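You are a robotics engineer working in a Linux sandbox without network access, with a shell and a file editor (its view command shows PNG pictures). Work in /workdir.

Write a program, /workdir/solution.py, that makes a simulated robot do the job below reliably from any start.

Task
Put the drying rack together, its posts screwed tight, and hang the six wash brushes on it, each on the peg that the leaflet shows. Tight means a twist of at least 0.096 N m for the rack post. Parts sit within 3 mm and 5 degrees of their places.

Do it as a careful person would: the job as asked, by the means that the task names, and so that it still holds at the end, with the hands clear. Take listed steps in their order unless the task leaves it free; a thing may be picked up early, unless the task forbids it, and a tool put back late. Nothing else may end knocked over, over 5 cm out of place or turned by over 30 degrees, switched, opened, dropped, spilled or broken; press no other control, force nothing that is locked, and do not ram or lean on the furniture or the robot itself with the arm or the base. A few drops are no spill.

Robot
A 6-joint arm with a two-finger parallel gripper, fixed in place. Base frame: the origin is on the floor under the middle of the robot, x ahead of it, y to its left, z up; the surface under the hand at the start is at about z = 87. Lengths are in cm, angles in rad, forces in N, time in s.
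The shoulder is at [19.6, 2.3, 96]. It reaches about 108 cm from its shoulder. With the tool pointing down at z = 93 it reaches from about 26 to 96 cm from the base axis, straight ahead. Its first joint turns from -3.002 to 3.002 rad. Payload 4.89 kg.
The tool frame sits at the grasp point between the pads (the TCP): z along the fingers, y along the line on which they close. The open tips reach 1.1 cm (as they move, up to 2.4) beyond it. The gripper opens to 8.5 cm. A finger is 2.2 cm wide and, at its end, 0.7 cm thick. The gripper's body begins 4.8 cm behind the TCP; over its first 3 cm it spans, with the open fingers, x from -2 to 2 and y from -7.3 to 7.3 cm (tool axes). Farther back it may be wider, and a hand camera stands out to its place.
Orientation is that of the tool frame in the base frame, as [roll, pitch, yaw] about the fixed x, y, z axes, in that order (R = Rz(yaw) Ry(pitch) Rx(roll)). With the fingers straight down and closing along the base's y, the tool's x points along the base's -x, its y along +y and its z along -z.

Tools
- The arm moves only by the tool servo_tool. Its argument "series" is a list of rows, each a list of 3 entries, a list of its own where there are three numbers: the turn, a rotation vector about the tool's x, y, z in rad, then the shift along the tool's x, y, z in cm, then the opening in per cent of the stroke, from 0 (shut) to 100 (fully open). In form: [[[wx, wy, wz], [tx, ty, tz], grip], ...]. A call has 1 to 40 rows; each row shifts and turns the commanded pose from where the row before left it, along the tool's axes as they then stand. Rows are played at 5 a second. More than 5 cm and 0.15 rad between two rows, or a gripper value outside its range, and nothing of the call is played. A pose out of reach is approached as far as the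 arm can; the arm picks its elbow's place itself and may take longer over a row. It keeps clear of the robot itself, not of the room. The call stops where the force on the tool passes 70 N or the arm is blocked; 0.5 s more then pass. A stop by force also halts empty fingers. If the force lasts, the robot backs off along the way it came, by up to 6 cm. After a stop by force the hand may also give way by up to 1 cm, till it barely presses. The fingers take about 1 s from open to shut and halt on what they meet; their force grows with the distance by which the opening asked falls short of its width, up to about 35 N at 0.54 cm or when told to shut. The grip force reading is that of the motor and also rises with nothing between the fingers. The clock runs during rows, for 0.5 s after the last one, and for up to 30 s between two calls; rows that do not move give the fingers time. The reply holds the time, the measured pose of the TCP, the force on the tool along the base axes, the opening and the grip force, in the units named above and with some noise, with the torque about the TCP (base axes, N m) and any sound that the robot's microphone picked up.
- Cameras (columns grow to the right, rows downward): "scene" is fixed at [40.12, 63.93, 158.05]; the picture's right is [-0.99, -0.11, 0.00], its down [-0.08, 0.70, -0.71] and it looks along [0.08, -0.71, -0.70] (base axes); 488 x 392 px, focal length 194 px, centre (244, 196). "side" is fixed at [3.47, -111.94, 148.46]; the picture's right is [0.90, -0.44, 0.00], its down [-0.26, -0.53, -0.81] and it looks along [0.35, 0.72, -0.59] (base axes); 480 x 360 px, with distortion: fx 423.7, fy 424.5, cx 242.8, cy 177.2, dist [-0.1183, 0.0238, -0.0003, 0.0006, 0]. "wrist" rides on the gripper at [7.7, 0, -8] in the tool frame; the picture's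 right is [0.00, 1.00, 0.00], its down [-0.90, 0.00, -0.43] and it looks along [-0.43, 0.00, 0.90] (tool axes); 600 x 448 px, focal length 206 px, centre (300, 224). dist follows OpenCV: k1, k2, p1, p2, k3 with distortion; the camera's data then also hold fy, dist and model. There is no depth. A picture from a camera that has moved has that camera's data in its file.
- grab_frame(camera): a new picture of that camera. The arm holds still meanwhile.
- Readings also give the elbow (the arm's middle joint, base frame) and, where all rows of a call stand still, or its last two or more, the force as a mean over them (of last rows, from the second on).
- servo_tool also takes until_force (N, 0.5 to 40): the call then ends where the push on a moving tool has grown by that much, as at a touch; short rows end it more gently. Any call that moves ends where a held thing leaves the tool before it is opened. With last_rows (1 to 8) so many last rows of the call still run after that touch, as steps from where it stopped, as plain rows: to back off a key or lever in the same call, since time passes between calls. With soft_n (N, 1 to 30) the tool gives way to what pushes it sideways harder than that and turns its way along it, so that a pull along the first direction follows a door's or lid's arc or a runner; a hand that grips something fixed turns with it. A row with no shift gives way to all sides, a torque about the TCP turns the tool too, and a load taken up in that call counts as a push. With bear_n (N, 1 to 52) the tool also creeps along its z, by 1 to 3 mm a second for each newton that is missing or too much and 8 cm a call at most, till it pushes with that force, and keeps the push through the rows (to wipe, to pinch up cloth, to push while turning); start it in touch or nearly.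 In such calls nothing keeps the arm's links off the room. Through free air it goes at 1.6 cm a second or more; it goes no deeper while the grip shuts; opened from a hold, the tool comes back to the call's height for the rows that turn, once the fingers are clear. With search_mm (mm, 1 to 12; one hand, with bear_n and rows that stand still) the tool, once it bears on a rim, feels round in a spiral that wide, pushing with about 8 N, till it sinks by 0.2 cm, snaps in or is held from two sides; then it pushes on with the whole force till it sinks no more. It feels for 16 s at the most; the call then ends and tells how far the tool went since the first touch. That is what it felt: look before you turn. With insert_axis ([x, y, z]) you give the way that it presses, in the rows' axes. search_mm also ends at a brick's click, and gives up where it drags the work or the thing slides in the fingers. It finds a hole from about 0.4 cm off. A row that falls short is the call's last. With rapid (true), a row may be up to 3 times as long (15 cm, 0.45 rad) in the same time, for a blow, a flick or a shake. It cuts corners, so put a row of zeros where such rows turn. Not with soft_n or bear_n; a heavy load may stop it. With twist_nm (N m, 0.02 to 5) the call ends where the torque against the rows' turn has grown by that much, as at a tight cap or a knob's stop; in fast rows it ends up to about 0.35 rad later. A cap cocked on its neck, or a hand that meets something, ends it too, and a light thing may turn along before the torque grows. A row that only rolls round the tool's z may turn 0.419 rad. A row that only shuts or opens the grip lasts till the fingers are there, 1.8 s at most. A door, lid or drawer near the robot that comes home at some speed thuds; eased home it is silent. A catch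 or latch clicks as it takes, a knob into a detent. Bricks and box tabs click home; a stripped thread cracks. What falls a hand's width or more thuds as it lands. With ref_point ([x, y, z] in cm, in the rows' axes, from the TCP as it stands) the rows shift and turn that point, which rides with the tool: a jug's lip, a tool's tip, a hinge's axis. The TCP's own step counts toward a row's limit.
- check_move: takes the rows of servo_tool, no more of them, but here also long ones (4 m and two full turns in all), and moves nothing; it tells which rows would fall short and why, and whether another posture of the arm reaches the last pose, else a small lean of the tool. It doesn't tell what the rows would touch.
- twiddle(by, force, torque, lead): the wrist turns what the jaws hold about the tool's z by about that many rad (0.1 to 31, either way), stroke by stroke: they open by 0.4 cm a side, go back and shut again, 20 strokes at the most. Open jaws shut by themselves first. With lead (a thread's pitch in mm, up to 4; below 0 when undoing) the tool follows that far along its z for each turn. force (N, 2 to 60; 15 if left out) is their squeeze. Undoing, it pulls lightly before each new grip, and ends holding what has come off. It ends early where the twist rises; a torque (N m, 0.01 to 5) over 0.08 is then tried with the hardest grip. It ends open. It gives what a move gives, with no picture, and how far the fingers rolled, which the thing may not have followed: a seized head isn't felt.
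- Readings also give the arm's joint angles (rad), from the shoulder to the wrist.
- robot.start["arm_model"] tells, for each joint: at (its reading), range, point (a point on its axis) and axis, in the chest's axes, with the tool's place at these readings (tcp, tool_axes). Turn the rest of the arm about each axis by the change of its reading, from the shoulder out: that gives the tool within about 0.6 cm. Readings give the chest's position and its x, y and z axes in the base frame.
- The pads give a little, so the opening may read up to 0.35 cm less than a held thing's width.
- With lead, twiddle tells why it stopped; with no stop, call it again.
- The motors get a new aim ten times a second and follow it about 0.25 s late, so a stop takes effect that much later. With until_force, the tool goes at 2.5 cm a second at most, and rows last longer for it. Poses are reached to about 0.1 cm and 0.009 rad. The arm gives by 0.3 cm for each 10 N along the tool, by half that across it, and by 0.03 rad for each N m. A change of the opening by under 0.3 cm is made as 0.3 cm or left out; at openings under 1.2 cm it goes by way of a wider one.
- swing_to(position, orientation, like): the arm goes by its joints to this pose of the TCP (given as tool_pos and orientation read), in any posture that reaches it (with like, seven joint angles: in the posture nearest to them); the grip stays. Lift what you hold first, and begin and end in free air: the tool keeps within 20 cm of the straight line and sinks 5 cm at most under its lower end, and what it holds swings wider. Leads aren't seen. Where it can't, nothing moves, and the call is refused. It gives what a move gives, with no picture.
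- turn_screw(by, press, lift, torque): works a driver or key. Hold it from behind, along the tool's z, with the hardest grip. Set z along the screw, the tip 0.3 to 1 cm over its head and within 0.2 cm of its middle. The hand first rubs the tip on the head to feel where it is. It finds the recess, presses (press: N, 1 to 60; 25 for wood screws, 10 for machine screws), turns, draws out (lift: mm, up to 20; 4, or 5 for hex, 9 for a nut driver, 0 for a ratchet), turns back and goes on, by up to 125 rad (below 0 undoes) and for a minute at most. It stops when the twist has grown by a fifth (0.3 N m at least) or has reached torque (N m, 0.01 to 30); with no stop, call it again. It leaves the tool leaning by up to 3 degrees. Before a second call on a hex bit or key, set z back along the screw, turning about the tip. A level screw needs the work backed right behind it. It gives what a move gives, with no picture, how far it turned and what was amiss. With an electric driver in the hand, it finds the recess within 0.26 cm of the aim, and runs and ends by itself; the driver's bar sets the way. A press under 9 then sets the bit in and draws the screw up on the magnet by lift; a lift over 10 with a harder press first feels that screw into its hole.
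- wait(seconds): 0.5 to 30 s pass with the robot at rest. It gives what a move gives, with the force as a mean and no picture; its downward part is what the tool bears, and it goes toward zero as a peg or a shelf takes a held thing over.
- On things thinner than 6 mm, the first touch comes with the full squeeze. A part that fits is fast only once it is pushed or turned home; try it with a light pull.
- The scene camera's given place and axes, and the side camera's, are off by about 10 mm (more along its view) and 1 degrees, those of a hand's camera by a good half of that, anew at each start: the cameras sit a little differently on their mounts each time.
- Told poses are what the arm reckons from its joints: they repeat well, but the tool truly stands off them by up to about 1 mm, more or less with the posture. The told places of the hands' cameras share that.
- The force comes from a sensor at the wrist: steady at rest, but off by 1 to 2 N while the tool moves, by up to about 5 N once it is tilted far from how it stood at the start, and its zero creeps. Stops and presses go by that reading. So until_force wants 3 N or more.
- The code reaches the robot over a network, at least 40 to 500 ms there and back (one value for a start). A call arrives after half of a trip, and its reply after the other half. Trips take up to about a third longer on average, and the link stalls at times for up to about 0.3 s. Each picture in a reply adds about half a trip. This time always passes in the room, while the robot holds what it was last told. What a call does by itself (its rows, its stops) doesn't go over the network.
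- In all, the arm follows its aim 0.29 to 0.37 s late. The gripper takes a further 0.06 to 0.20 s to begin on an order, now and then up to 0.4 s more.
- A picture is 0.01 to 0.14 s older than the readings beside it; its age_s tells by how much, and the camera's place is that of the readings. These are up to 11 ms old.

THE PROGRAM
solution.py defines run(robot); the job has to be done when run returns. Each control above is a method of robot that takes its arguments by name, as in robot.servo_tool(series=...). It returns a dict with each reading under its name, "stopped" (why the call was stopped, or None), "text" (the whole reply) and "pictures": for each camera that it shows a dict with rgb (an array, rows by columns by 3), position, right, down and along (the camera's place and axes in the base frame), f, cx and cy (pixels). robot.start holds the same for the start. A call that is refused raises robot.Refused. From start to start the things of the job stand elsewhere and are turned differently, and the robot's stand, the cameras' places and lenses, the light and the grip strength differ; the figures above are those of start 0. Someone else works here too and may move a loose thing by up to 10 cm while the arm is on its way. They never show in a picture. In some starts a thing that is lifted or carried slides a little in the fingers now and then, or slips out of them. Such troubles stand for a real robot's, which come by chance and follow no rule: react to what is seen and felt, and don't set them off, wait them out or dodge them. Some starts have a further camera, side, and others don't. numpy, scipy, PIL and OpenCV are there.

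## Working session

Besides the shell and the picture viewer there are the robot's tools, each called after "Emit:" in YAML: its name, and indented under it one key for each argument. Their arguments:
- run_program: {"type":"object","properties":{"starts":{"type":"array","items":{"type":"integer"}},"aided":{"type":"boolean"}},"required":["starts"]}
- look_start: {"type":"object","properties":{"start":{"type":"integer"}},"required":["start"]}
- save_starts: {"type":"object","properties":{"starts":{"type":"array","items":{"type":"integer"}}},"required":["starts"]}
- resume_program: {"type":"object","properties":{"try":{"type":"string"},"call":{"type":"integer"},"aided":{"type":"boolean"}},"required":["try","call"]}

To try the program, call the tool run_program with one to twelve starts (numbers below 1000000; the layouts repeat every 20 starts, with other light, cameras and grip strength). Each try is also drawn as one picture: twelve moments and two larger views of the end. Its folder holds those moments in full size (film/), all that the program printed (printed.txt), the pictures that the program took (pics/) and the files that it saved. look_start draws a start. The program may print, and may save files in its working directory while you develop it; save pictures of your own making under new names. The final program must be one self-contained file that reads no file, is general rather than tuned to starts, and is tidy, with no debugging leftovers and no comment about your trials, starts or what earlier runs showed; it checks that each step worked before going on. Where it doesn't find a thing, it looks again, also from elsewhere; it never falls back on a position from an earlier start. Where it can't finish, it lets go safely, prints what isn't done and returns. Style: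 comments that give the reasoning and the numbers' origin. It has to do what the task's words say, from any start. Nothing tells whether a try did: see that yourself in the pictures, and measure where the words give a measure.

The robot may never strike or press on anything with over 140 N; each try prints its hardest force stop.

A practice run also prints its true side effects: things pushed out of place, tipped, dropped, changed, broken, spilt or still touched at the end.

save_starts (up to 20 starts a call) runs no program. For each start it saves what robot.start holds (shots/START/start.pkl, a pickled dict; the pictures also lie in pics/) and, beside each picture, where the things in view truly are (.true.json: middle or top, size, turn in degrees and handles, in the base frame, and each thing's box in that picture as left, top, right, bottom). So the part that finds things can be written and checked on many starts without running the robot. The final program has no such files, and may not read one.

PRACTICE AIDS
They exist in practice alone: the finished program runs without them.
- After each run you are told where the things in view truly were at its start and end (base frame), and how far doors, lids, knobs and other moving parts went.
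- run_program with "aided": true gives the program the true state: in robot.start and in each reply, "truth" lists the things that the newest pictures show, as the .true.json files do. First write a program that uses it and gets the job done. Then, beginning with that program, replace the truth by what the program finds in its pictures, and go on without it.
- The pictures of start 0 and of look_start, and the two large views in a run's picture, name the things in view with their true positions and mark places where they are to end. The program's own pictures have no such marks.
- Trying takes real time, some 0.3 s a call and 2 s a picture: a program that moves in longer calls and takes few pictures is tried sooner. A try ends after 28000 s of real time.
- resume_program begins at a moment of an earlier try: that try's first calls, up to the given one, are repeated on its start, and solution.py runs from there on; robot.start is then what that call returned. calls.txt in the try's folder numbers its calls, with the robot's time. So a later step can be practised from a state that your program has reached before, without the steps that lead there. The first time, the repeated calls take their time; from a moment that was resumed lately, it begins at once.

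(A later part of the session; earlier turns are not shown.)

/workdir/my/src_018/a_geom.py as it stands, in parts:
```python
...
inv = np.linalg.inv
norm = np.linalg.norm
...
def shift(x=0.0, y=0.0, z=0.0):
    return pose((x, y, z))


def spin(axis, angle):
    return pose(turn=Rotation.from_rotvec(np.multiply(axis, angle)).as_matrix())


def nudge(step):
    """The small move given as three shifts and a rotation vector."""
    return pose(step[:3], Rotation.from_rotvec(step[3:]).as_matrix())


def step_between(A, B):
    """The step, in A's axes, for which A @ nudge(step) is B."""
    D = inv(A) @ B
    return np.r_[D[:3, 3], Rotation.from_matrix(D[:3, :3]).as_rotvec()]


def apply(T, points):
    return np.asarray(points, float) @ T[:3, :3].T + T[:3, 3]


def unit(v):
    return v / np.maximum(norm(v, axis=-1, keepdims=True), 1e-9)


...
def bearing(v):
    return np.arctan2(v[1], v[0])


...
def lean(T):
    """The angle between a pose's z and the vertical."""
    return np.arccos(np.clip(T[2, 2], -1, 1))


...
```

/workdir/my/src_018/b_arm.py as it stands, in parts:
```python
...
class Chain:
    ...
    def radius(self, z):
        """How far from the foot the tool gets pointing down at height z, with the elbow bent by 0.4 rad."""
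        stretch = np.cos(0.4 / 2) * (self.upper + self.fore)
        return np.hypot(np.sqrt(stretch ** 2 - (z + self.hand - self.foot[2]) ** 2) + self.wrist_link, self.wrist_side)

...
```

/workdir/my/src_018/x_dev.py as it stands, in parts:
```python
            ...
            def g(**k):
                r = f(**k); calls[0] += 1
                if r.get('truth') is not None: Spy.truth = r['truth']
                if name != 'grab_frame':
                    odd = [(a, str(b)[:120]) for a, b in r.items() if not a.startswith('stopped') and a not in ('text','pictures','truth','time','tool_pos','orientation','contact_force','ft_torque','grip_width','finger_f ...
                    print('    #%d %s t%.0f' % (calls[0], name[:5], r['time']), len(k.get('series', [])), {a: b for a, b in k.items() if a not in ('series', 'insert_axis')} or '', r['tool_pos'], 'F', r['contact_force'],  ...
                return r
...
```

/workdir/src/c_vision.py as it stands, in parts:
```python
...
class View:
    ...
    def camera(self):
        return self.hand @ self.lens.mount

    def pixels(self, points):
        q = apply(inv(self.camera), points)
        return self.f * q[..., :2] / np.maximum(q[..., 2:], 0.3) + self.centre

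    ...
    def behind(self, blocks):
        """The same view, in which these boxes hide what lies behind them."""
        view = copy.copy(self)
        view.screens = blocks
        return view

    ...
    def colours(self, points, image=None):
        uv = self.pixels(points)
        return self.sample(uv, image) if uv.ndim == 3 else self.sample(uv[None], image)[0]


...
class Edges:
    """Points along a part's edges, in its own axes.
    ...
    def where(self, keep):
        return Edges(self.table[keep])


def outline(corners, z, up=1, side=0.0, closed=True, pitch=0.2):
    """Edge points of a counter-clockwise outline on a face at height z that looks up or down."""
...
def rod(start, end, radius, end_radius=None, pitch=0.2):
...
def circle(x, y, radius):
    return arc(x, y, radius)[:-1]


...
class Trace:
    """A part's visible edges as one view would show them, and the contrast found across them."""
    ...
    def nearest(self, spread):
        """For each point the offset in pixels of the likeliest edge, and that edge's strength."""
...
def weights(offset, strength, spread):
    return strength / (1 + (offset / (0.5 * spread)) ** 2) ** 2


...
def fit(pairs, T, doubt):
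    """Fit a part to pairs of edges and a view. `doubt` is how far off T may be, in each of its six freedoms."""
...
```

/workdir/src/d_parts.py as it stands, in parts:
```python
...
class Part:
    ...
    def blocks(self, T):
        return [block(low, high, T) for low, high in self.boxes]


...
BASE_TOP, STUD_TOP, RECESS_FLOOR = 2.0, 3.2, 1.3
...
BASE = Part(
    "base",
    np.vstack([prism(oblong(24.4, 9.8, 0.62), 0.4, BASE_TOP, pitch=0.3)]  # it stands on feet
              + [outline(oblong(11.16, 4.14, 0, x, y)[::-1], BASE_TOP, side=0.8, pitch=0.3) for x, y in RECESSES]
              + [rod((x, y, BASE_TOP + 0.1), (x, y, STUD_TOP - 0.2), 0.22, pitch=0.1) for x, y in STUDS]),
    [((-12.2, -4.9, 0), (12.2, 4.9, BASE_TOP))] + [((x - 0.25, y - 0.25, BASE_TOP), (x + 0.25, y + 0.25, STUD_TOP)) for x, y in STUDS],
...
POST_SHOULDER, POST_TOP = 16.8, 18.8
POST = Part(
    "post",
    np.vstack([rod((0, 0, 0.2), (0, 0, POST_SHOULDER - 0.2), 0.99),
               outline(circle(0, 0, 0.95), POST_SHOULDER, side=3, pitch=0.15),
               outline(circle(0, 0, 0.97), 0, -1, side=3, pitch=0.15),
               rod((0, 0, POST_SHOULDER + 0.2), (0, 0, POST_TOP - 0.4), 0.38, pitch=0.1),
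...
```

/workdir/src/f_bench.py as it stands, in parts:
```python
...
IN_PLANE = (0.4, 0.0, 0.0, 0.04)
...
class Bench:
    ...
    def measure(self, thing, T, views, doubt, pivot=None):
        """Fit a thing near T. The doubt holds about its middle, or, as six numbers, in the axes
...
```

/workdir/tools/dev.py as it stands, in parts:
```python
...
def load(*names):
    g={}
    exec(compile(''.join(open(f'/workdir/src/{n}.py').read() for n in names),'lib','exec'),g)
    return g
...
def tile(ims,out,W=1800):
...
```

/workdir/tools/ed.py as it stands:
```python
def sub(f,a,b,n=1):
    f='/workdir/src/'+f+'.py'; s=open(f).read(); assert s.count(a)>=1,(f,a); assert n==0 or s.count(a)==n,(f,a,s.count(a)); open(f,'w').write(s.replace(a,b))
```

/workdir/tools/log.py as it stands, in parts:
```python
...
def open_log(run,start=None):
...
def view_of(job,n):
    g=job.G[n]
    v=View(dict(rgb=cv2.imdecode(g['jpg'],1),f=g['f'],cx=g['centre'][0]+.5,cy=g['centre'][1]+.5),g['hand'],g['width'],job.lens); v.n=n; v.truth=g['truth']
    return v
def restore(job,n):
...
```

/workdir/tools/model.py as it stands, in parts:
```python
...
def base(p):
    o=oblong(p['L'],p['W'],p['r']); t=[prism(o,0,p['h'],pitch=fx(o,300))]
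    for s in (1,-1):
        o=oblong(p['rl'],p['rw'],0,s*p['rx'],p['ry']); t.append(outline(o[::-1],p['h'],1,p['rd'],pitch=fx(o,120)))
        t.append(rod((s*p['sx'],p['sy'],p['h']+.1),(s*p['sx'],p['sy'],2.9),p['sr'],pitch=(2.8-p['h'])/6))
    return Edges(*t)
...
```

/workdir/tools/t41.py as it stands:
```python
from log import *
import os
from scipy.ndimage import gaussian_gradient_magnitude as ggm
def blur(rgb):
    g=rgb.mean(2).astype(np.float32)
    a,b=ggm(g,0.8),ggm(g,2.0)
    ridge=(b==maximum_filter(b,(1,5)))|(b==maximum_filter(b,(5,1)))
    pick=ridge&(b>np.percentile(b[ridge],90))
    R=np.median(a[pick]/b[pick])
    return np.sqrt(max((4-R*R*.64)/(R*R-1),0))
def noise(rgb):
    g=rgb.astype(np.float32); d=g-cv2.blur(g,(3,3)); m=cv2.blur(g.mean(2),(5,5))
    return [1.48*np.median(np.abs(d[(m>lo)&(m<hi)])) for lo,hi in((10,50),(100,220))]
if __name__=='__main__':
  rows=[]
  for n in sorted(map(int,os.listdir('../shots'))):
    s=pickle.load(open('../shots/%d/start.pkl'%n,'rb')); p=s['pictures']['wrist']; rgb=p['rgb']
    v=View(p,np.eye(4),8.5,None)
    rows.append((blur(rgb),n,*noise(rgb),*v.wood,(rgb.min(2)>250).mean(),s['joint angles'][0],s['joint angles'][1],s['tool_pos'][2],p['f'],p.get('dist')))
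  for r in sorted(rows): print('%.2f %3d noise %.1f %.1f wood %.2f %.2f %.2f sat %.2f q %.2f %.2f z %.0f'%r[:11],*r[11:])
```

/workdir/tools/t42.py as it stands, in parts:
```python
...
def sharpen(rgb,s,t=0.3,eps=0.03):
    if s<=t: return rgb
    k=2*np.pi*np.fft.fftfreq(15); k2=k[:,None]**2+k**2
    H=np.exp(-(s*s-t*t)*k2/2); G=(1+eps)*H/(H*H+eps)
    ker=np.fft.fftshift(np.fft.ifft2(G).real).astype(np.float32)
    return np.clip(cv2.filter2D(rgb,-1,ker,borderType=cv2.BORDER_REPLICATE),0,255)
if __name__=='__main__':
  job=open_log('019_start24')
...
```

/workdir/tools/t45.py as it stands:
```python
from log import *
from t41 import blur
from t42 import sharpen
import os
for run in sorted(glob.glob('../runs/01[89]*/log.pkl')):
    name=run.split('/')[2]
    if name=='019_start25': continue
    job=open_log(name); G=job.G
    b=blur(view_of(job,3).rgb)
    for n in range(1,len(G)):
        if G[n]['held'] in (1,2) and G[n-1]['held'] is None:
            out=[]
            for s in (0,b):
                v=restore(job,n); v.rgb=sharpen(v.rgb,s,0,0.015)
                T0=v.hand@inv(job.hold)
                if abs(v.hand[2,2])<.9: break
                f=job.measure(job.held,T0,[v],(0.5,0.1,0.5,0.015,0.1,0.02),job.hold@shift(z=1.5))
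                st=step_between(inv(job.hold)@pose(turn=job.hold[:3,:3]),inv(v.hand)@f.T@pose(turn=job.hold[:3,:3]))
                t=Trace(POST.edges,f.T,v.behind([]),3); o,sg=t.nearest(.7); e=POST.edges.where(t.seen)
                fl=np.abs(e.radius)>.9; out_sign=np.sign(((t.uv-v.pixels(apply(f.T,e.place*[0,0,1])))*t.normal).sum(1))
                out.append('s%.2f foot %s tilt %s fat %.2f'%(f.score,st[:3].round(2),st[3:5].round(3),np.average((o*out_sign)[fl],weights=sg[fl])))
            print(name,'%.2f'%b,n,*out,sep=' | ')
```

View /workdir/my/s.png

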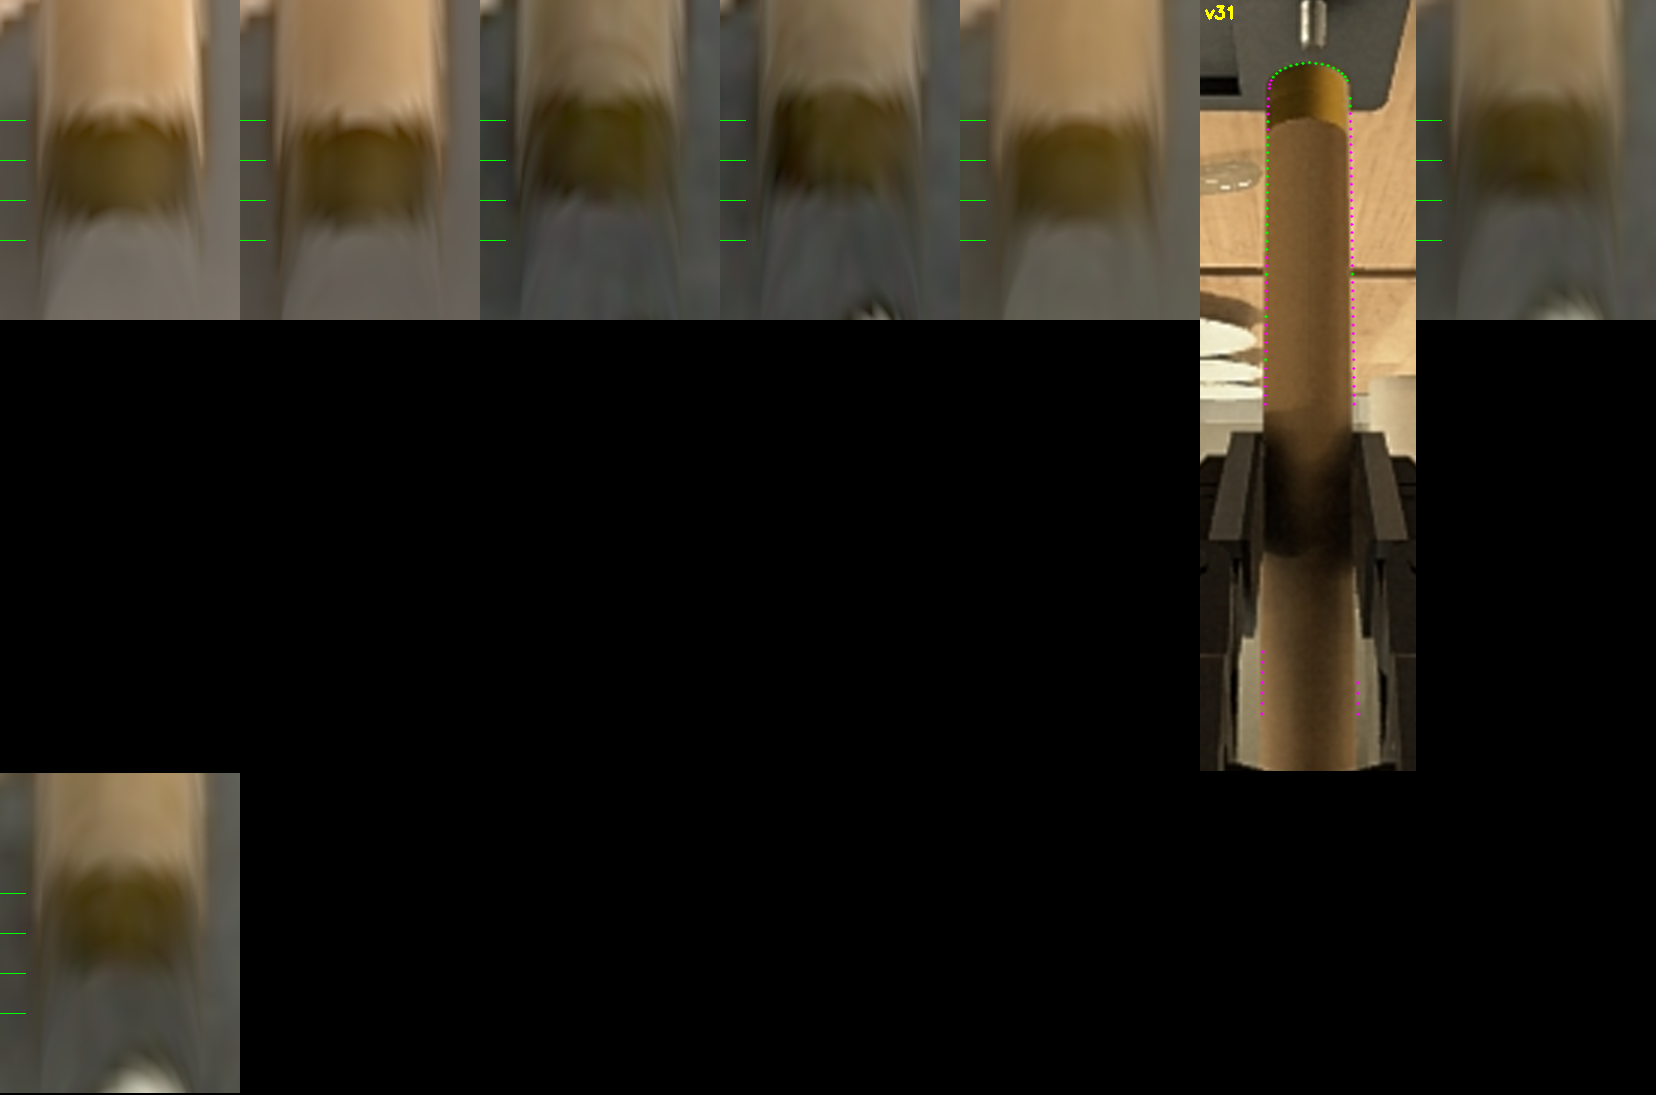

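```bash
cd /workdir/tools && cat > t48.py <<'E'
from log import *
from t41 import blur
from t42 import sharpen
ring=lambda r,z,up,side=3: outline(circle(0,0,r),z,up,side=side,pitch=.1)
C={'flank low':rod((0,0,1.5),(0,0,8),1.0),'flank high':rod((0,0,8),(0,0,16.5),1.0),'foot':ring(1,0,-1),'ferr':ring(1,1.2,-1),'sh':ring(.95,16.8,1),'pin':rod((0,0,17),(0,0,18.4),.38,pitch=.1),'top':ring(.24,18.8,1,1)}
for name in ('019_start20','018_start14','019_start0','018_start19','019_start4','018_start17','019_start24'):
    job=open_log(name); G=job.G
    for n in range(1,len(G)-1):
        if G[n]['held'] is None and G[n-1]['held'] in (1,2):
            k=G[n-1]['held']; seat=G[n+1]['state'][k][2]
            if seat is None: continue
            v=restore(job,n); v.rgb=sharpen(v.rgb,blur(v.rgb),0,.015)
            B=fit([(BASE.edges,v.behind(job.blocks(job.base)))],job.base.T,(.15,.15,.02,.002,.002,.005)); T=B.T@shift(*seat[:2,3],BASE_TOP)
            eye=apply(inv(T),v.camera[:3,3]); T=T@spin(Z,bearing(eye))
            out=[]
            for c,e in C.items():
              e=Edges(e)
              for nm,keep in ((c,np.ones(len(e.table),bool)),) if c not in('sh','top') else ((c+' near',e.place[:,0]>0.1),(c+' far',e.place[:,0]<-.1)):
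                ee=e.where(keep&((e.radius!=0)|(np.abs(e.place[:,0])>np.abs(e.place[:,1])))); t=Trace(ee,T,v,4)
                if not t.count: continue
                o,s=t.nearest(1.5); ee=ee.where(t.seen)
                sg=np.sign(((t.uv-v.pixels(apply(T,ee.place*[0,0,1])))*t.normal).sum(1))
                out.append('%s %.2f(%.1f)'%(nm,np.average(o*sg,weights=s+1e-6),s.mean()))
            print(name[4:],n,np.round([np.hypot(*eye[:2]),eye[2]]),*out)
E
python3 t48.py
```

```text
start20 15 [17. 27.] flank low -0.06(1.0) flank high 0.07(1.0) foot -1.06(1.0) ferr -1.61(1.0) sh near 0.13(1.0) sh far 0.45(0.8) pin 0.14(1.0) top near 0.91(1.0) top far 0.85(1.0)
start20 18 [17. 27.] flank low -0.00(1.0) flank high -0.10(1.0) foot -0.92(1.0) ferr -1.43(1.0) sh near 0.14(1.0) sh far 0.53(0.9) pin 0.11(1.0) top near 0.90(1.0) top far 0.45(1.0)
start14 23 [17. 27.] flank low 0.03(1.0) flank high -0.01(1.0) foot -0.75(1.0) ferr -1.42(1.0) sh near 0.28(1.0) sh far 0.34(0.9) pin 0.13(1.0) top near 0.24(1.0) top far 0.80(1.0)
start14 26 [17. 27.] flank low -0.07(0.9) flank high -0.11(0.9) foot -0.91(1.0) ferr -1.50(1.0) sh near 0.52(1.0) sh far 0.12(0.9) pin 0.05(1.0) top near -0.06(1.0) top far 0.34(1.0)
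start0 41 [17. 27.] flank low -0.06(0.9) flank high -0.12(1.0) foot -1.07(1.0) ferr -1.41(1.0) sh near 0.25(1.0) sh far 0.60(0.9) pin -0.02(1.0) top near 1.04(1.0) top far 0.32(1.0)
start19 23 [17. 27.] flank low -0.10(1.0) flank high -0.05(1.0) foot -1.08(1.0) ferr -1.47(1.0) sh near 0.06(1.0) sh far 0.22(0.9) pin -0.05(1.0) top near 0.00(1.0) top far 0.45(1.0)
start19 26 [17. 27.] flank low 0.01(0.9) flank high 0.09(1.0) foot -1.20(1.0) ferr -1.56(1.0) sh near 0.21(1.0) sh far 0.29(0.9) pin -0.03(1.0) top near 0.58(1.0) top far 0.88(1.0)
start4 15 [17. 27.] flank low -0.09(1.0) flank high -0.11(1.0) foot -1.23(1.0) ferr -1.46(1.0) sh near -0.12(1.0) sh far 0.17(0.9) pin -0.13(1.0) top near 0.51(1.0) top far 0.37(1.0)
start4 18 [17. 27.] flank low -0.05(1.0) flank high -0.20(1.0) foot -1.16(1.0) ferr -1.36(1.0) sh near -0.02(1.0) sh far 0.27(0.9) pin -0.13(1.0) top near 0.56(1.0) top far 0.45(1.0)
start17 25 [17. 27.] flank low -0.08(0.8) flank high -0.14(1.0) foot -1.25(1.0) ferr -1.33(1.0) sh near 0.31(1.0) sh far 0.16(0.9) pin 0.02(1.0) top near -1.22(1.0) top far 0.17(1.0)
start17 28 [17. 27.] flank low 0.03(0.9) flank high -0.23(1.0) foot -1.04(1.0) ferr -1.18(1.0) sh near 0.30(0.9) sh far 0.26(0.9) pin -0.03(1.0) top near -0.16(1.0) top far 0.67(1.0)
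start24 24 [17. 27.] flank low -0.06(1.0) flank high -0.23(1.0) foot -1.53(1.0) ferr -1.35(1.0) sh near -0.19(0.9) sh far 0.50(0.9) pin -0.26(1.0) top near 0.79(1.0) top far 0.07(1.0)
start24 28 [17. 27.] flank low 0.04(0.9) flank high -0.37(1.0) foot -1.46(1.0) ferr -1.30(1.0) sh near 0.09(0.9) sh far 0.40(0.9) pin -0.33(1.0) top near 0.82(1.0) top far 0.73(1.0)
```

```bash
cd /workdir/tools && python3 - <<'E'
from ed import sub
sub('d_parts','''               outline(circle(0, 0, 0.95), POST_SHOULDER, side=3, pitch=0.15),
               outline(circle(0, 0, 0.97), 0, -1, side=3, pitch=0.15),''','''               outline(circle(0, 0, 0.95), POST_SHOULDER, side=3, pitch=0.15),
               outline(circle(0, 0, 0.99), 1.6, 0, side=3, pitch=0.07),  # where the wood meets the brass foot
               outline(circle(0, 0, 0.99), 0.25, -1, side=3, pitch=0.15),''')
sub('d_parts','outline(circle(0, 0, 0.24), POST_TOP','outline(circle(0, 0, 0.26), POST_TOP')
E
python3 t45.py
```

```text
018_start14 | 0.00 | 22 | s0.69 foot [ 0.11  0.04 -0.11] tilt [-0.001 -0.01 ] fat -0.24 | s0.69 foot [ 0.11  0.04 -0.11] tilt [-0.001 -0.01 ] fat -0.24
018_start14 | 0.00 | 25 | s0.72 foot [ 0.12  0.01 -0.03] tilt [0.004 0.   ] fat -0.11 | s0.72 foot [ 0.12  0.01 -0.03] tilt [0.004 0.   ] fat -0.11
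018_start16 | 0.62 | 28 | s0.70 foot [ 0.11 -0.05  0.04] tilt [0.001 0.016] fat 0.05 | s0.73 foot [ 0.11 -0.05  0.03] tilt [0.001 0.016] fat 0.07
018_start16 | 0.62 | 31 | s0.64 foot [ 0.07 -0.01 -0.17] tilt [ 0.005 -0.004] fat -0.08 | s0.73 foot [0.04 0.01 0.06] tilt [0.004 0.018] fat 0.08
018_start17 | 0.66 | 23 | s0.67 foot [0.13 0.09 0.1 ] tilt [0.001 0.019] fat 0.11 | s0.70 foot [0.12 0.09 0.1 ] tilt [0.001 0.018] fat 0.12
018_start17 | 0.66 | 27 | s0.71 foot [0.08 0.01 0.13] tilt [0.001 0.017] fat -0.03 | s0.74 foot [0.08 0.02 0.14] tilt [0.001 0.017] fat 0.01
018_start19 | 0.29 | 22 | s0.71 foot [ 0.13 -0.02  0.05] tilt [-0.     0.011] fat 0.03 | s0.68 foot [ 0.14 -0.02 -0.06] tilt [ 0.    -0.004] fat -0.08
018_start19 | 0.29 | 25 | s0.69 foot [ 0.25 -0.01 -0.22] tilt [-0.002  0.003] fat -0.05 | s0.68 foot [ 0.21 -0.01 -0.09] tilt [-0.002  0.003] fat -0.00
018_start4 | 0.52 | 28 | s0.69 foot [ 0.18 -0.04 -0.14] tilt [-0.003 -0.005] fat -0.14 | s0.76 foot [ 0.15 -0.03  0.1 ] tilt [-0.002  0.019] fat 0.10
018_start4 | 0.52 | 31 | s0.74 foot [ 0.15 -0.04  0.08] tilt [0.004 0.019] fat -0.04 | s0.76 foot [ 0.15 -0.04  0.08] tilt [0.004 0.019] fat -0.04
018_start7 | 0.53 | 23 | s0.65 foot [ 0.17  0.06 -0.18] tilt [-0.001 -0.007] fat -0.01 | s0.68 foot [ 0.16  0.06 -0.16] tilt [-0.    -0.006] fat 0.00
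018_start7 | 0.53 | 26 | s0.67 foot [ 0.17  0.04 -0.09] tilt [-0.004  0.01 ] fat 0.04 | s0.68 foot [ 0.17  0.04 -0.12] tilt [-0.004  0.009] fat 0.02
019_start0 | 0.20 | 31
019_start0 | 0.20 | 39 | s0.75 foot [ 0.26 -0.   -0.18] tilt [0.001 0.005] fat -0.10 | s0.75 foot [ 0.26 -0.   -0.18] tilt [0.001 0.005] fat -0.10
019_start20 | 0.00 | 14 | s0.75 foot [0.13 0.01 0.05] tilt [-0.002  0.013] fat -0.02 | s0.75 foot [0.13 0.01 0.05] tilt [-0.002  0.013] fat -0.02
019_start20 | 0.00 | 17 | s0.74 foot [0.16 0.   0.02] tilt [0.001 0.014] fat 0.06 | s0.74 foot [0.16 0.   0.02] tilt [0.001 0.014] fat 0.06
019_start24 | 0.87 | 20 | s0.68 foot [ 0.23 -0.03  0.04] tilt [0.001 0.016] fat 0.05 | s0.73 foot [ 0.24 -0.03  0.05] tilt [0.    0.018] fat 0.09
019_start24 | 0.87 | 26 | s0.69 foot [ 0.32 -0.08 -0.05] tilt [0.003 0.016] fat 0.04 | s0.61 foot [ 0.28 -0.08  0.06] tilt [0.003 0.008] fat 0.06
019_start4 | 0.52 | 14 | s0.73 foot [0.22 0.01 0.04] tilt [0.001 0.019] fat -0.04 | s0.76 foot [0.22 0.   0.02] tilt [0.001 0.017] fat -0.00
019_start4 | 0.52 | 17 | s0.73 foot [0.26 0.01 0.04] tilt [-0.007  0.021] fat -0.15 | s0.76 foot [0.26 0.01 0.04] tilt [-0.007  0.021] fat -0.13
```

```bash
cd /workdir/tools && cat > t49.py <<'E'
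from log import *
from t41 import blur
from t42 import sharpen
for run in sorted(glob.glob('../runs/01[89]*/log.pkl')):
    name=run.split('/')[2]
    if name=='019_start25': continue
    job=open_log(name); G=job.G
    for n in range(1,len(G)):
        if G[n]['held'] in (1,2) and G[n-1]['held'] is None and abs(G[n]['hand'][2,2])>.9:
            v=restore(job,n); v.rgb=sharpen(v.rgb,blur(v.rgb),0,0.015)
            T0=v.hand@inv(job.hold)
            f=job.measure(job.held,T0,[v],(0.3,0.1,0.1,0.015,0.03,0.02),job.hold@shift(z=1.5))
            mid=apply(f.T,POST.middle)
            tr=min((t for t in v.truth if t['name']=='rack post'),key=lambda t:norm(t['centre']-mid))
            v0=view_of(job,n-1); t0=min((t for t in v0.truth if t['name']=='rack post'),key=lambda t:norm(t['centre']-v0.hand[:3,3]))
            tb=[t for t in v.truth if t['name']=='drying rack base'][0]
            b=job.measure(job.base,job.base.T,[v],IN_PLANE)
            R=v.hand[:3,:3]
            print(name[4:],n,'est-true',((mid-tr['centre'])@R).round(2),'expected-true',((apply(T0,POST.middle)-tr['centre'])@R).round(2),'tilt est',(f.T[:3,2]@R)[:2].round(3), 'exp',(T0[:3,2]@R)[:2].round(3),'world est %.3f'%lean(f.T),'true',tr['tilt'],'base est-true',((apply(b.T,BASE.middle)-tb['centre'])@R)[:2].round(2))
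E
python3 t49.py
```

```text
start14 22 est-true [ 0.21  0.03 -0.23] expected-true [ 0.02  0.01 -0.14] tilt est [ 0.009 -0.001] exp [-0.     0.001] world est 0.009 true 0 base est-true [0.01 0.09]
start14 25 est-true [ 0.12  0.02 -0.11] expected-true [ 0.02 -0.03 -0.09] tilt est [0.002 0.005] exp [0.004 0.002] world est 0.006 true 0 base est-true [-0.05  0.16]
start16 28 est-true [-0.1   0.03  0.03] expected-true [-0.07  0.08  0.01] tilt est [-0.015 -0.001] exp [-0.    -0.002] world est 0.017 true 0 base est-true [-0.09  0.01]
start16 31 est-true [-0.03  0.07  0.03] expected-true [ 0.09  0.03 -0.02] tilt est [-0.015  0.008] exp [0.002 0.004] world est 0.022 true 0 base est-true [-0.03  0.06]
start17 23 est-true [-0.01  0.07 -0.06] expected-true [ 0.03 -0.03 -0.14] tilt est [-0.024  0.007] exp [-0.007  0.006] world est 0.021 true 0 base est-true [0.01 0.13]
start17 27 est-true [-0.08  0.03  0.04] expected-true [-0.01  0.   -0.08] tilt est [-0.019  0.002] exp [-0.003  0.002] world est 0.017 true 0 base est-true [0.01 0.15]
start19 22 est-true [ 0.08 -0.   -0.07] expected-true [ 0.02  0.01 -0.09] tilt est [-0.009 -0.002] exp [ 0.    -0.002] world est 0.011 true 0 base est-true [ 0.06 -0.04]
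start19 25 est-true [ 0.16  0.01 -0.2 ] expected-true [-0.    0.03 -0.14] tilt est [-0.005  0.002] exp [-0.     0.004] world est 0.007 true 0 base est-true [0.06 0.01]
start4 28 est-true [-0.04 -0.04 -0.13] expected-true [-0.11  0.02 -0.13] tilt est [-0.006 -0.004] exp [ 0.004 -0.002] world est 0.017 true 0 base est-true [-0.06 -0.01]
start4 31 est-true [-0.17 -0.05 -0.01] expected-true [-0.15 -0.05 -0.08] tilt est [-0.02   0.005] exp [-0.002  0.002] world est 0.021 true 0 base est-true [-0.07  0.05]
start7 23 est-true [ 0.1  -0.04 -0.01] expected-true [-0.06 -0.09  0.05] tilt est [ 0.004 -0.001] exp [ 0.002 -0.001] world est 0.009 true 0 base est-true [ 0.02 -0.01]
start7 26 est-true [-0.   -0.07  0.05] expected-true [-0.1  -0.07  0.02] tilt est [-0.004 -0.003] exp [-0.002  0.002] world est 0.008 true 0 base est-true [-0.04  0.1 ]
start0 39 est-true [-0.05  0.02 -0.08] expected-true [-0.18  0.01 -0.04] tilt est [-0.013  0.003] exp [-0.002  0.002] world est 0.016 true 0 base est-true [0.01 0.11]
start20 14 est-true [-0.04  0.02 -0.01] expected-true [-0.04  0.03 -0.05] tilt est [-0.014 -0.   ] exp [-0.002  0.002] world est 0.015 true 0 base est-true [-0.01 -0.05]
start20 17 est-true [-0.01 -0.03 -0.04] expected-true [-0.04 -0.04 -0.07] tilt est [-0.014 -0.003] exp [-0.    -0.004] world est 0.016 true 0 base est-true [-0.1   0.02]
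start24 20 est-true [-0.01  0.04  0.01] expected-true [-0.09  0.07 -0.04] tilt est [-0.022  0.   ] exp [-0.005 -0.   ] world est 0.020 true 0 base est-true [-0.04  0.03]
start24 26 est-true [-0.01  0.01  0.03] expected-true [-0.18  0.05  0.07] tilt est [-0.015  0.002] exp [ 0.002 -0.001] world est 0.018 true 0 base est-true [0.07 0.07]
start4 14 est-true [-0.03 -0.02 -0.04] expected-true [-0.08 -0.03 -0.06] tilt est [-0.02  -0.003] exp [-0.002 -0.004] world est 0.018 true 0 base est-true [-0.06 -0.04]
start4 17 est-true [-0.08  0.01 -0.08] expected-true [-0.15  0.06 -0.11] tilt est [-0.022 -0.007] exp [-0.002  0.   ] world est 0.020 true 0 base est-true [-0.01  0.01]
```

```bash
cd /workdir/tools && grep -E 'fit post|==|post:' ../runs/019_start0/printed.txt | cut -c1-130 | sed -n 1,40p | awk 'NR%2==0' | head -20; cat > t50.py <<'E'
from log import *
from t41 import blur
from t42 import sharpen
job=open_log('019_start0'); G=job.G; ims=[]
for n in range(14,40):
    for k in (1,2):
        T=G[n]['state'][k][0]
        if T is not None and lean(T)>1 and G[n]['held'] is None and G[n]['hand'][2,3]<108:
            v=restore(job,n); f=job.measure(job.things[k],T,[v],(.3,.1,.02,.03))
            if f.score<.4: continue
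            T=f.T; eye=apply(inv(T),v.camera[:3,3]); T=T@spin(Z,bearing(eye))
            a=np.linspace(-1.5,1.5,60); z=np.linspace(-1,20,840)
            r=np.where(z>16.8,.38,1.0)[None]; r=r*np.ones((60,1))
            P=np.dstack([np.sqrt(np.maximum(r**2-a[:,None]**2,0)),a[:,None]*np.ones_like(r),z[None]*np.ones_like(r)])
            im=cv2.resize(np.clip(255*(v.colours(apply(T,P))[:,:,::-1]/255)**.8,0,255).astype(np.uint8),None,fx=2,fy=2)
            for zz in (0,1.2,1.6,16.8,18.8): cv2.line(im,(int((1+zz)*80),0),(int((1+zz)*80),30),(0,255,0))
            cv2.putText(im,'%d %s %.2f'%(n,np.round([np.hypot(*eye[:2]),eye[2]]),f.score),(400,18),0,.55,(0,255,255),2)
            ims.append(im)
tile(ims[:8],'/workdir/my/s.png',1700)
E
python3 t50.py
```

```text
== survey #24 cpu 9
== right post #30 cpu 28
right post: it slipped out of the fingers
      fit post v[14, 15] s0.33 l0.34 n242 step [-0.343 -0.544 -0.513  0.009 -0.039  0.002] mid [ 49.013 -51.375 100.932]
      fit post v[16, 17] s0.42 l0.90 n463 step [ 0.003 -0.001 -0.006 -0.     0.003  0.001] mid [ 46.847 -56.984  90.073]
      fit post v[18, 19] s0.29 l0.86 n387 step [-0.249 -0.108 -0.178 -0.003  0.006  0.002] mid [ 29.23  -60.789  89.025]
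      fit post v[20, 21, 22] s0.33 l0.77 n432 step [ 0.13  -0.046 -0.806 -0.005  0.03   0.008] mid [ 29.515 -60.56   88.779]
      fit post v[23, 24] s0.84 l0.87 n466 step [ 0.053 -0.001  0.005  0.    -0.001  0.   ] mid [ 47.033 -56.073  90.082]
      fit post v[20, 21, 22] s0.70 l0.73 n543 step [-0.003  0.022  0.    -0.    -0.    -0.   ] mid [ 47.799 -29.774  97.64 ]
      fit post v[25] s0.71 l0.96 n232 step [ 0.     0.006  0.061 -0.002 -0.     0.   ] mid [ 47.039 -56.136  90.086]
      fit post v[26, 27] s0.22 l0.42 n470 step [-0.413  0.059  0.125  0.042  0.039 -0.002] mid [ 47.271 -57.584  97.385]
      fit post v[26, 27, 28, 29] s0.82 l0.87 n934 step [ 0.044 -0.005 -0.042 -0.    -0.002  0.041] mid [ 46.921 -56.853  90.095]
      fit post v[28, 29] s0.86 l0.88 n464 step [0.002 0.002 0.    0.    0.    0.   ] mid [ 46.921 -56.846  90.089]
      fit post v[26, 27] s0.83 l0.87 n467 step [-0.     0.012  0.05   0.     0.    -0.   ] mid [ 46.922 -56.896  90.089]
      fit post v[31] s0.92 l0.37 n108 step [ 0.014 -0.047 -0.004  0.001  0.003 -0.001] mid [ 48.891 -69.498 100.688]
      fit post v[31] s0.93 l0.37 n108 step [ 0.036 -0.047 -0.031  0.001  0.014 -0.001] mid [ 48.892 -69.623 100.66 ]
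right post: the post stands on its stud, and has to be taken from above
      fit post v[32, 33] s0.88 l0.68 n319 step [-0.047  0.028  0.096 -0.     0.005 -0.005] mid [ 49.018 -69.367  98.927]
      fit post v[34, 35] s0.75 l0.51 n459 step [-0.003 -0.023  0.006 -0.001  0.    -0.   ] mid [ 48.983 -69.403  98.782]
      fit post v[32, 33] s0.00 l0.00 n0 step [ 0. -0.  0. -0.  0.  0.] mid [ 47.803 -29.795  97.64 ]
```

View /workdir/my/s.png

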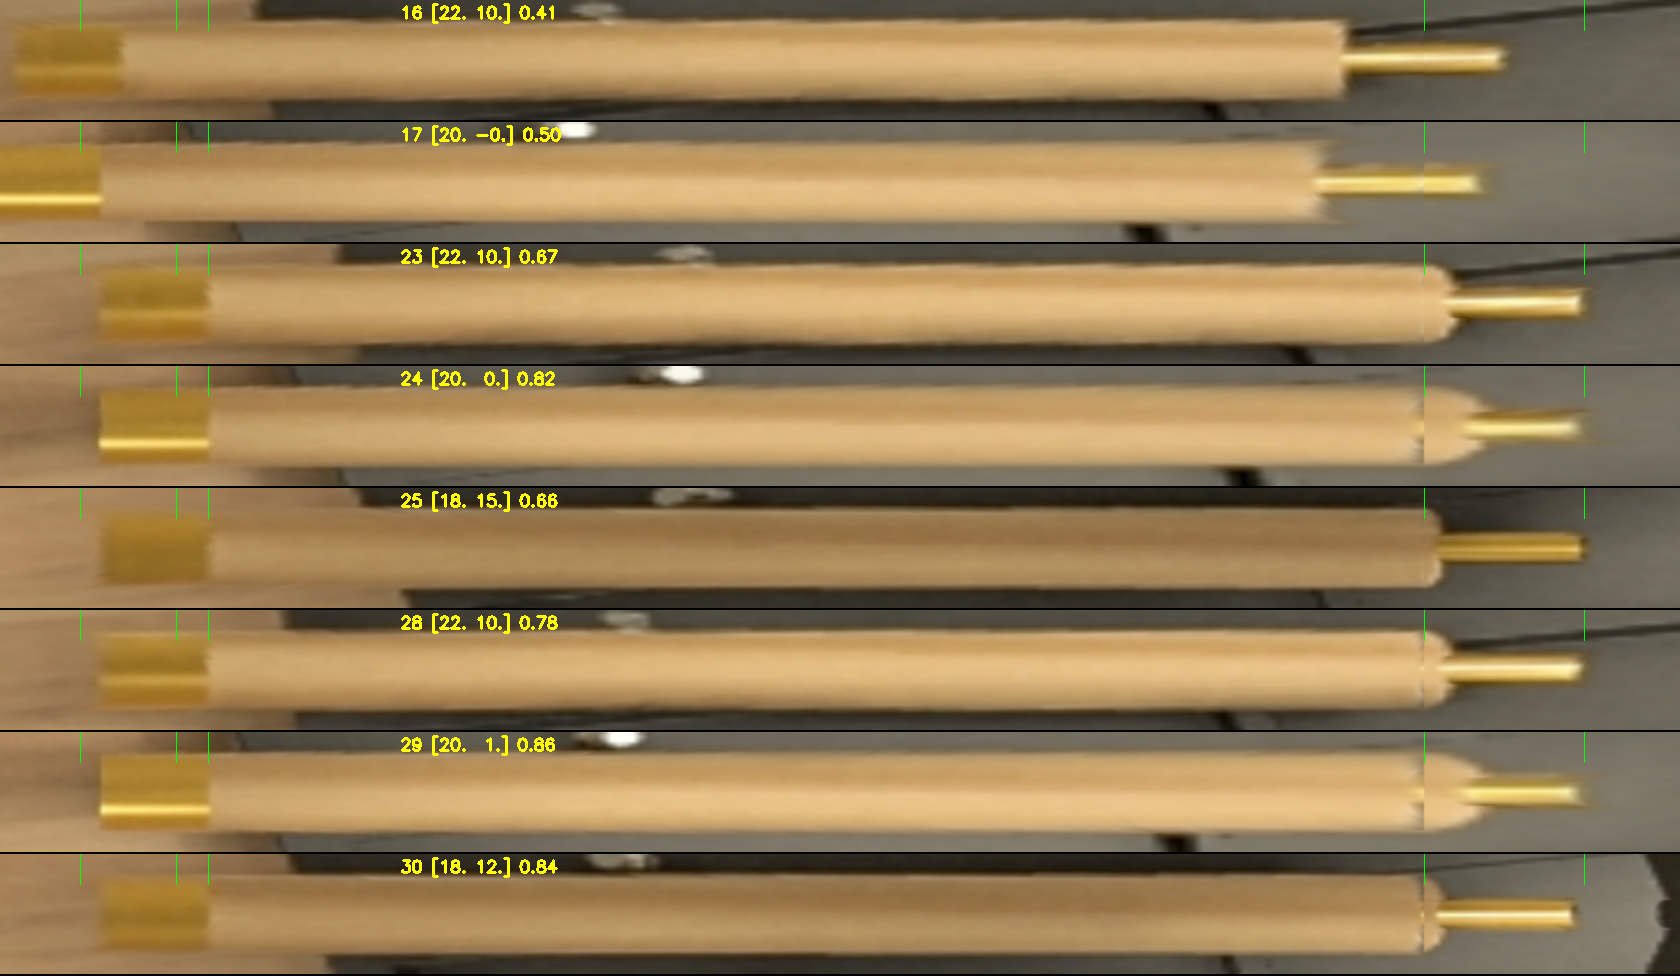

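```bash
cd /workdir/tools && grep -h -o '"name": "rack post"[^}]*' ../shots/0/pics/000_scene.true.json | head -2; python3 -c "
import json;print([t for t in json.load(open('/workdir/shots/0/pics/000_scene.true.json')) if 'post' in t['name']][:1])"; cat > t51.py <<'E'
from log import *
from t41 import blur
from t42 import sharpen
ring=lambda r,z,up,side=3: outline(circle(0,0,r),z,up,side=side,pitch=.1)
def model(p):
    return [rod((0,0,1.8),(0,0,16.5),p[0]),ring(p[0],p[1],0),ring(p[0],p[2],0),ring(p[5],p[3],1),rod((0,0,17.2),(0,0,18.4),p[6],pitch=.1),ring(p[7],p[4],1,1)]
p0=np.array([.99,.25,1.6,16.8,18.8,.95,.38,.26])
def bundle(sets,free):
    p=p0.copy(); Ts=[T for T,_ in sets]
    for it in range(8):
        n=8+6*len(sets); H=np.zeros((n,n)); g=np.zeros(n)
        H[:8,:8]=np.diag([1/.3**2 if f else 1e9 for f in free]); g[:8]=-H[:8,:8]@(p-p0)
        for i,(_,V) in enumerate(sets):
            H[8+6*i:14+6*i,8+6*i:14+6*i]+=np.diag([1,1,1,10,10,1e6])
            for v in V:
                e=Edges(*model(p)); t=Trace(e,Ts[i],v,3)
                if not t.count: continue
                o,s=t.nearest(1.2); w=weights(o,s,1.5)/.25
                J=np.zeros((t.count,n)); J[:,8+6*i:14+6*i]=t.by_part
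                ee=e.where(t.seen); rad=np.where(ee.radius[:,None]!=0,0,unit(ee.place*[1,1,0]))
                sgn=np.sign(((t.uv-v.pixels(apply(Ts[i],ee.place*[0,0,1])))*t.normal).sum(1))
                cls=np.repeat(np.arange(6),[len(m) for m in model(p)])[t.seen]
                dr=np.where(ee.radius!=0,sgn*norm(t.by_part[:,:3],axis=1),(t.by_part[:,:3]*rad).sum(1)); dz=t.by_part[:,2]
                for c,(kr,kz) in enumerate(((0,None),(0,1),(0,2),(5,3),(6,None),(7,4))):
                    J[cls==c,kr]=dr[cls==c]
                    if kz: J[cls==c,kz]=dz[cls==c]
                H+=J.T@(J*w[:,None]); g+=J.T@(w*o)
        d=np.linalg.solve(H,g); p+=d[:8]; Ts=[T@nudge(d[8+6*i:14+6*i]) for i,T in enumerate(Ts)]
    return p,np.sqrt(np.diag(inv(H))[:8]),Ts
def V(job,ns):
    out=[]
    for n in ns:
        v=view_of(job,n); v.rgb=sharpen(v.rgb,blur(v.rgb),0,.015); out.append(v)
    return out
if __name__=='__main__':
  job=open_log('019_start0'); G=job.G; restore(job,30)
  k=[k for k in (1,2) if lean(G[30]['state'][k][0])>1][0]
  sets=[(G[30]['state'][k][0],V(job,(26,27,28,29,30))),(G[25]['state'][k][0],V(job,(14,15,16,17,23,24,25)))]
  for S in ([sets[0]],[sets[1]]):
    p,sd,Ts=bundle(S,[1,1,1,1,0,1,1,1]); print(p,sd,apply(Ts[0],POST.middle),[t for t in S[0][1][-1].truth if t['name']=='rack post' and t['tilt']>10])
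E
python3 t51.py
```

```text
"name": "rack post", "centre": [47.8, -29.8, 97.6], "size": [2.0, 2.0, 18.8], "yaw": -86.0, "tilt": 0, "foot_top_z": [88.2, 107.0], "box": [247, 140, 251, 170]
"name": "rack post", "centre": [48.2, -36.2, 97.6], "size": [2.0, 2.0, 18.8], "yaw": -86.0, "tilt": 0, "foot_top_z": [88.2, 107.0]
[ 1.001  0.064  1.422 16.906 18.8    0.845  0.291  0.173] [0.002 0.043 0.043 0.044 0.    0.017 0.007 0.062] [ 46.923 -56.822  90.098] [{'name': 'rack post', 'centre': [46.9, -56.9, 90.0], 'size': [2.0, 2.0, 18.8], 'yaw': -10.0, 'tilt': 90, 'foot_top_z': [88.6, 91.4]}]
[ 1.004  0.058  1.53  16.908 18.8    0.869  0.329  0.236] [0.002 0.02  0.024 0.021 0.    0.012 0.006 0.031] [ 47.055 -56.034  90.065] [{'name': 'rack post', 'centre': [47.0, -56.1, 90.0], 'size': [2.0, 2.0, 18.8], 'yaw': -12.0, 'tilt': 90, 'foot_top_z': [88.6, 91.4]}]Traceback (most recent call last):
  File "<string>", line 2, in <module>
    import json;print([t for t in json.load(open('/workdir/shots/0/pics/000_scene.true.json')) if 'post' in t['name']][:1])
                                                                                                            ~^^^^^^^^
TypeError: string indices must be integers, not 'str'
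```

```bash
cd /workdir/tools && cat > t52.py <<'E'
from t51 import *
import t51
E=Edges(*model([1.0,0,1.4,16.85,18.8,.9,.36,.25]))
for name in ('018_start14','018_start19','018_start7','018_start17'):
    job=open_log(name); G=job.G; N=len(G)
    restore(job,N-1); W=V(job,(N-2,N-1))
    B=fit([(BASE.edges,v.behind(job.blocks(job.base))) for v in W],job.base.T,(.2,.2,.2,.005,.005,.005))
    print(name,'base',B.T[:3,3],step_between(job.base.T,B.T),'eyes',[apply(inv(B.T),v.camera[:3,3]).round() for v in W])
    ims=[]
    for post in job.posts:
        f=fit([(E,v.behind(job.blocks(post,job.base))) for v in W],post.T,(.2,.2,.4,.005,.005,0))
        print('  post',(inv(B.T)@f.T)[:3,3],(inv(B.T)@f.T)[:2,2],f.score)
job=open_log('019_start20'); ims=[]
for n in (15,18):
    v=restore(job,n); k=job.G[n-1]['held']; T=job.base.T@shift(*job.G[n+1]['state'][k][2][:2,3],BASE_TOP)
    im=cv2.resize(np.clip(255*(v.rgb[:,:,::-1]/255)**.6,0,255).astype(np.uint8),None,fx=8,fy=8,interpolation=cv2.INTER_CUBIC)
    for e,TT in ((E,T),(BASE.edges,job.base.T)):
      t=Trace(e,TT,v,3)
      for p in t.uv: cv2.circle(im,tuple(np.rint(((p+0.5)*8-0.5)*8).astype(int)),9,(0,255,0),-1,cv2.LINE_AA,3)
    c=(v.pixels(T[:3,3])*8).astype(int); ims.append(im[max(c[1]-350,0):c[1]+350,c[0]-400:c[0]+400])
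tile(ims,'/workdir/my/s.png',1700)
E
python3 t52.py
```

```text
018_start14 base [ 45.535 -63.513  87.098] [-0.003 -0.149  0.057 -0.007 -0.     0.   ] eyes [array([  8., -17.,  30.]), array([ -8., -17.,  30.])]
  post [-7.609  2.553  2.021] [-0.002 -0.006] 0.8018131277047649
  post [7.613 2.543 1.988] [ 0.    -0.006] 0.8688396752424812
018_start19 base [ 49.359 -58.643  87.139] [-0.027 -0.123  0.09  -0.006 -0.     0.003] eyes [array([  8., -17.,  30.]), array([ -8., -17.,  30.])]
  post [-7.592  2.585  1.965] [-0.002 -0.003] 0.7861977880758118
  post [7.638 2.599 1.945] [ 0.003 -0.004] 0.7838504279007381
018_start7 base [ 45.171 -64.282  86.935] [ 0.011 -0.064 -0.005 -0.002  0.001  0.   ] eyes [array([  8., -17.,  30.]), array([ -8., -17.,  30.])]
  post [7.639 2.473 2.136] [ 0.002 -0.005] 0.8054856458564615
  post [-7.564  2.39   2.19 ] [-0.    -0.002] 0.8144316896714798
018_start17 base [ 27.027 -67.79   86.974] [-0.002 -0.116 -0.077 -0.003  0.002  0.002] eyes [array([  8., -17.,  30.]), array([ -8., -17.,  30.])]
  post [-7.627  2.62   2.097] [-0.003 -0.002] 0.7298248786406117
  post [7.671 2.468 2.151] [ 0.001 -0.004] 0.6498216416289355
```

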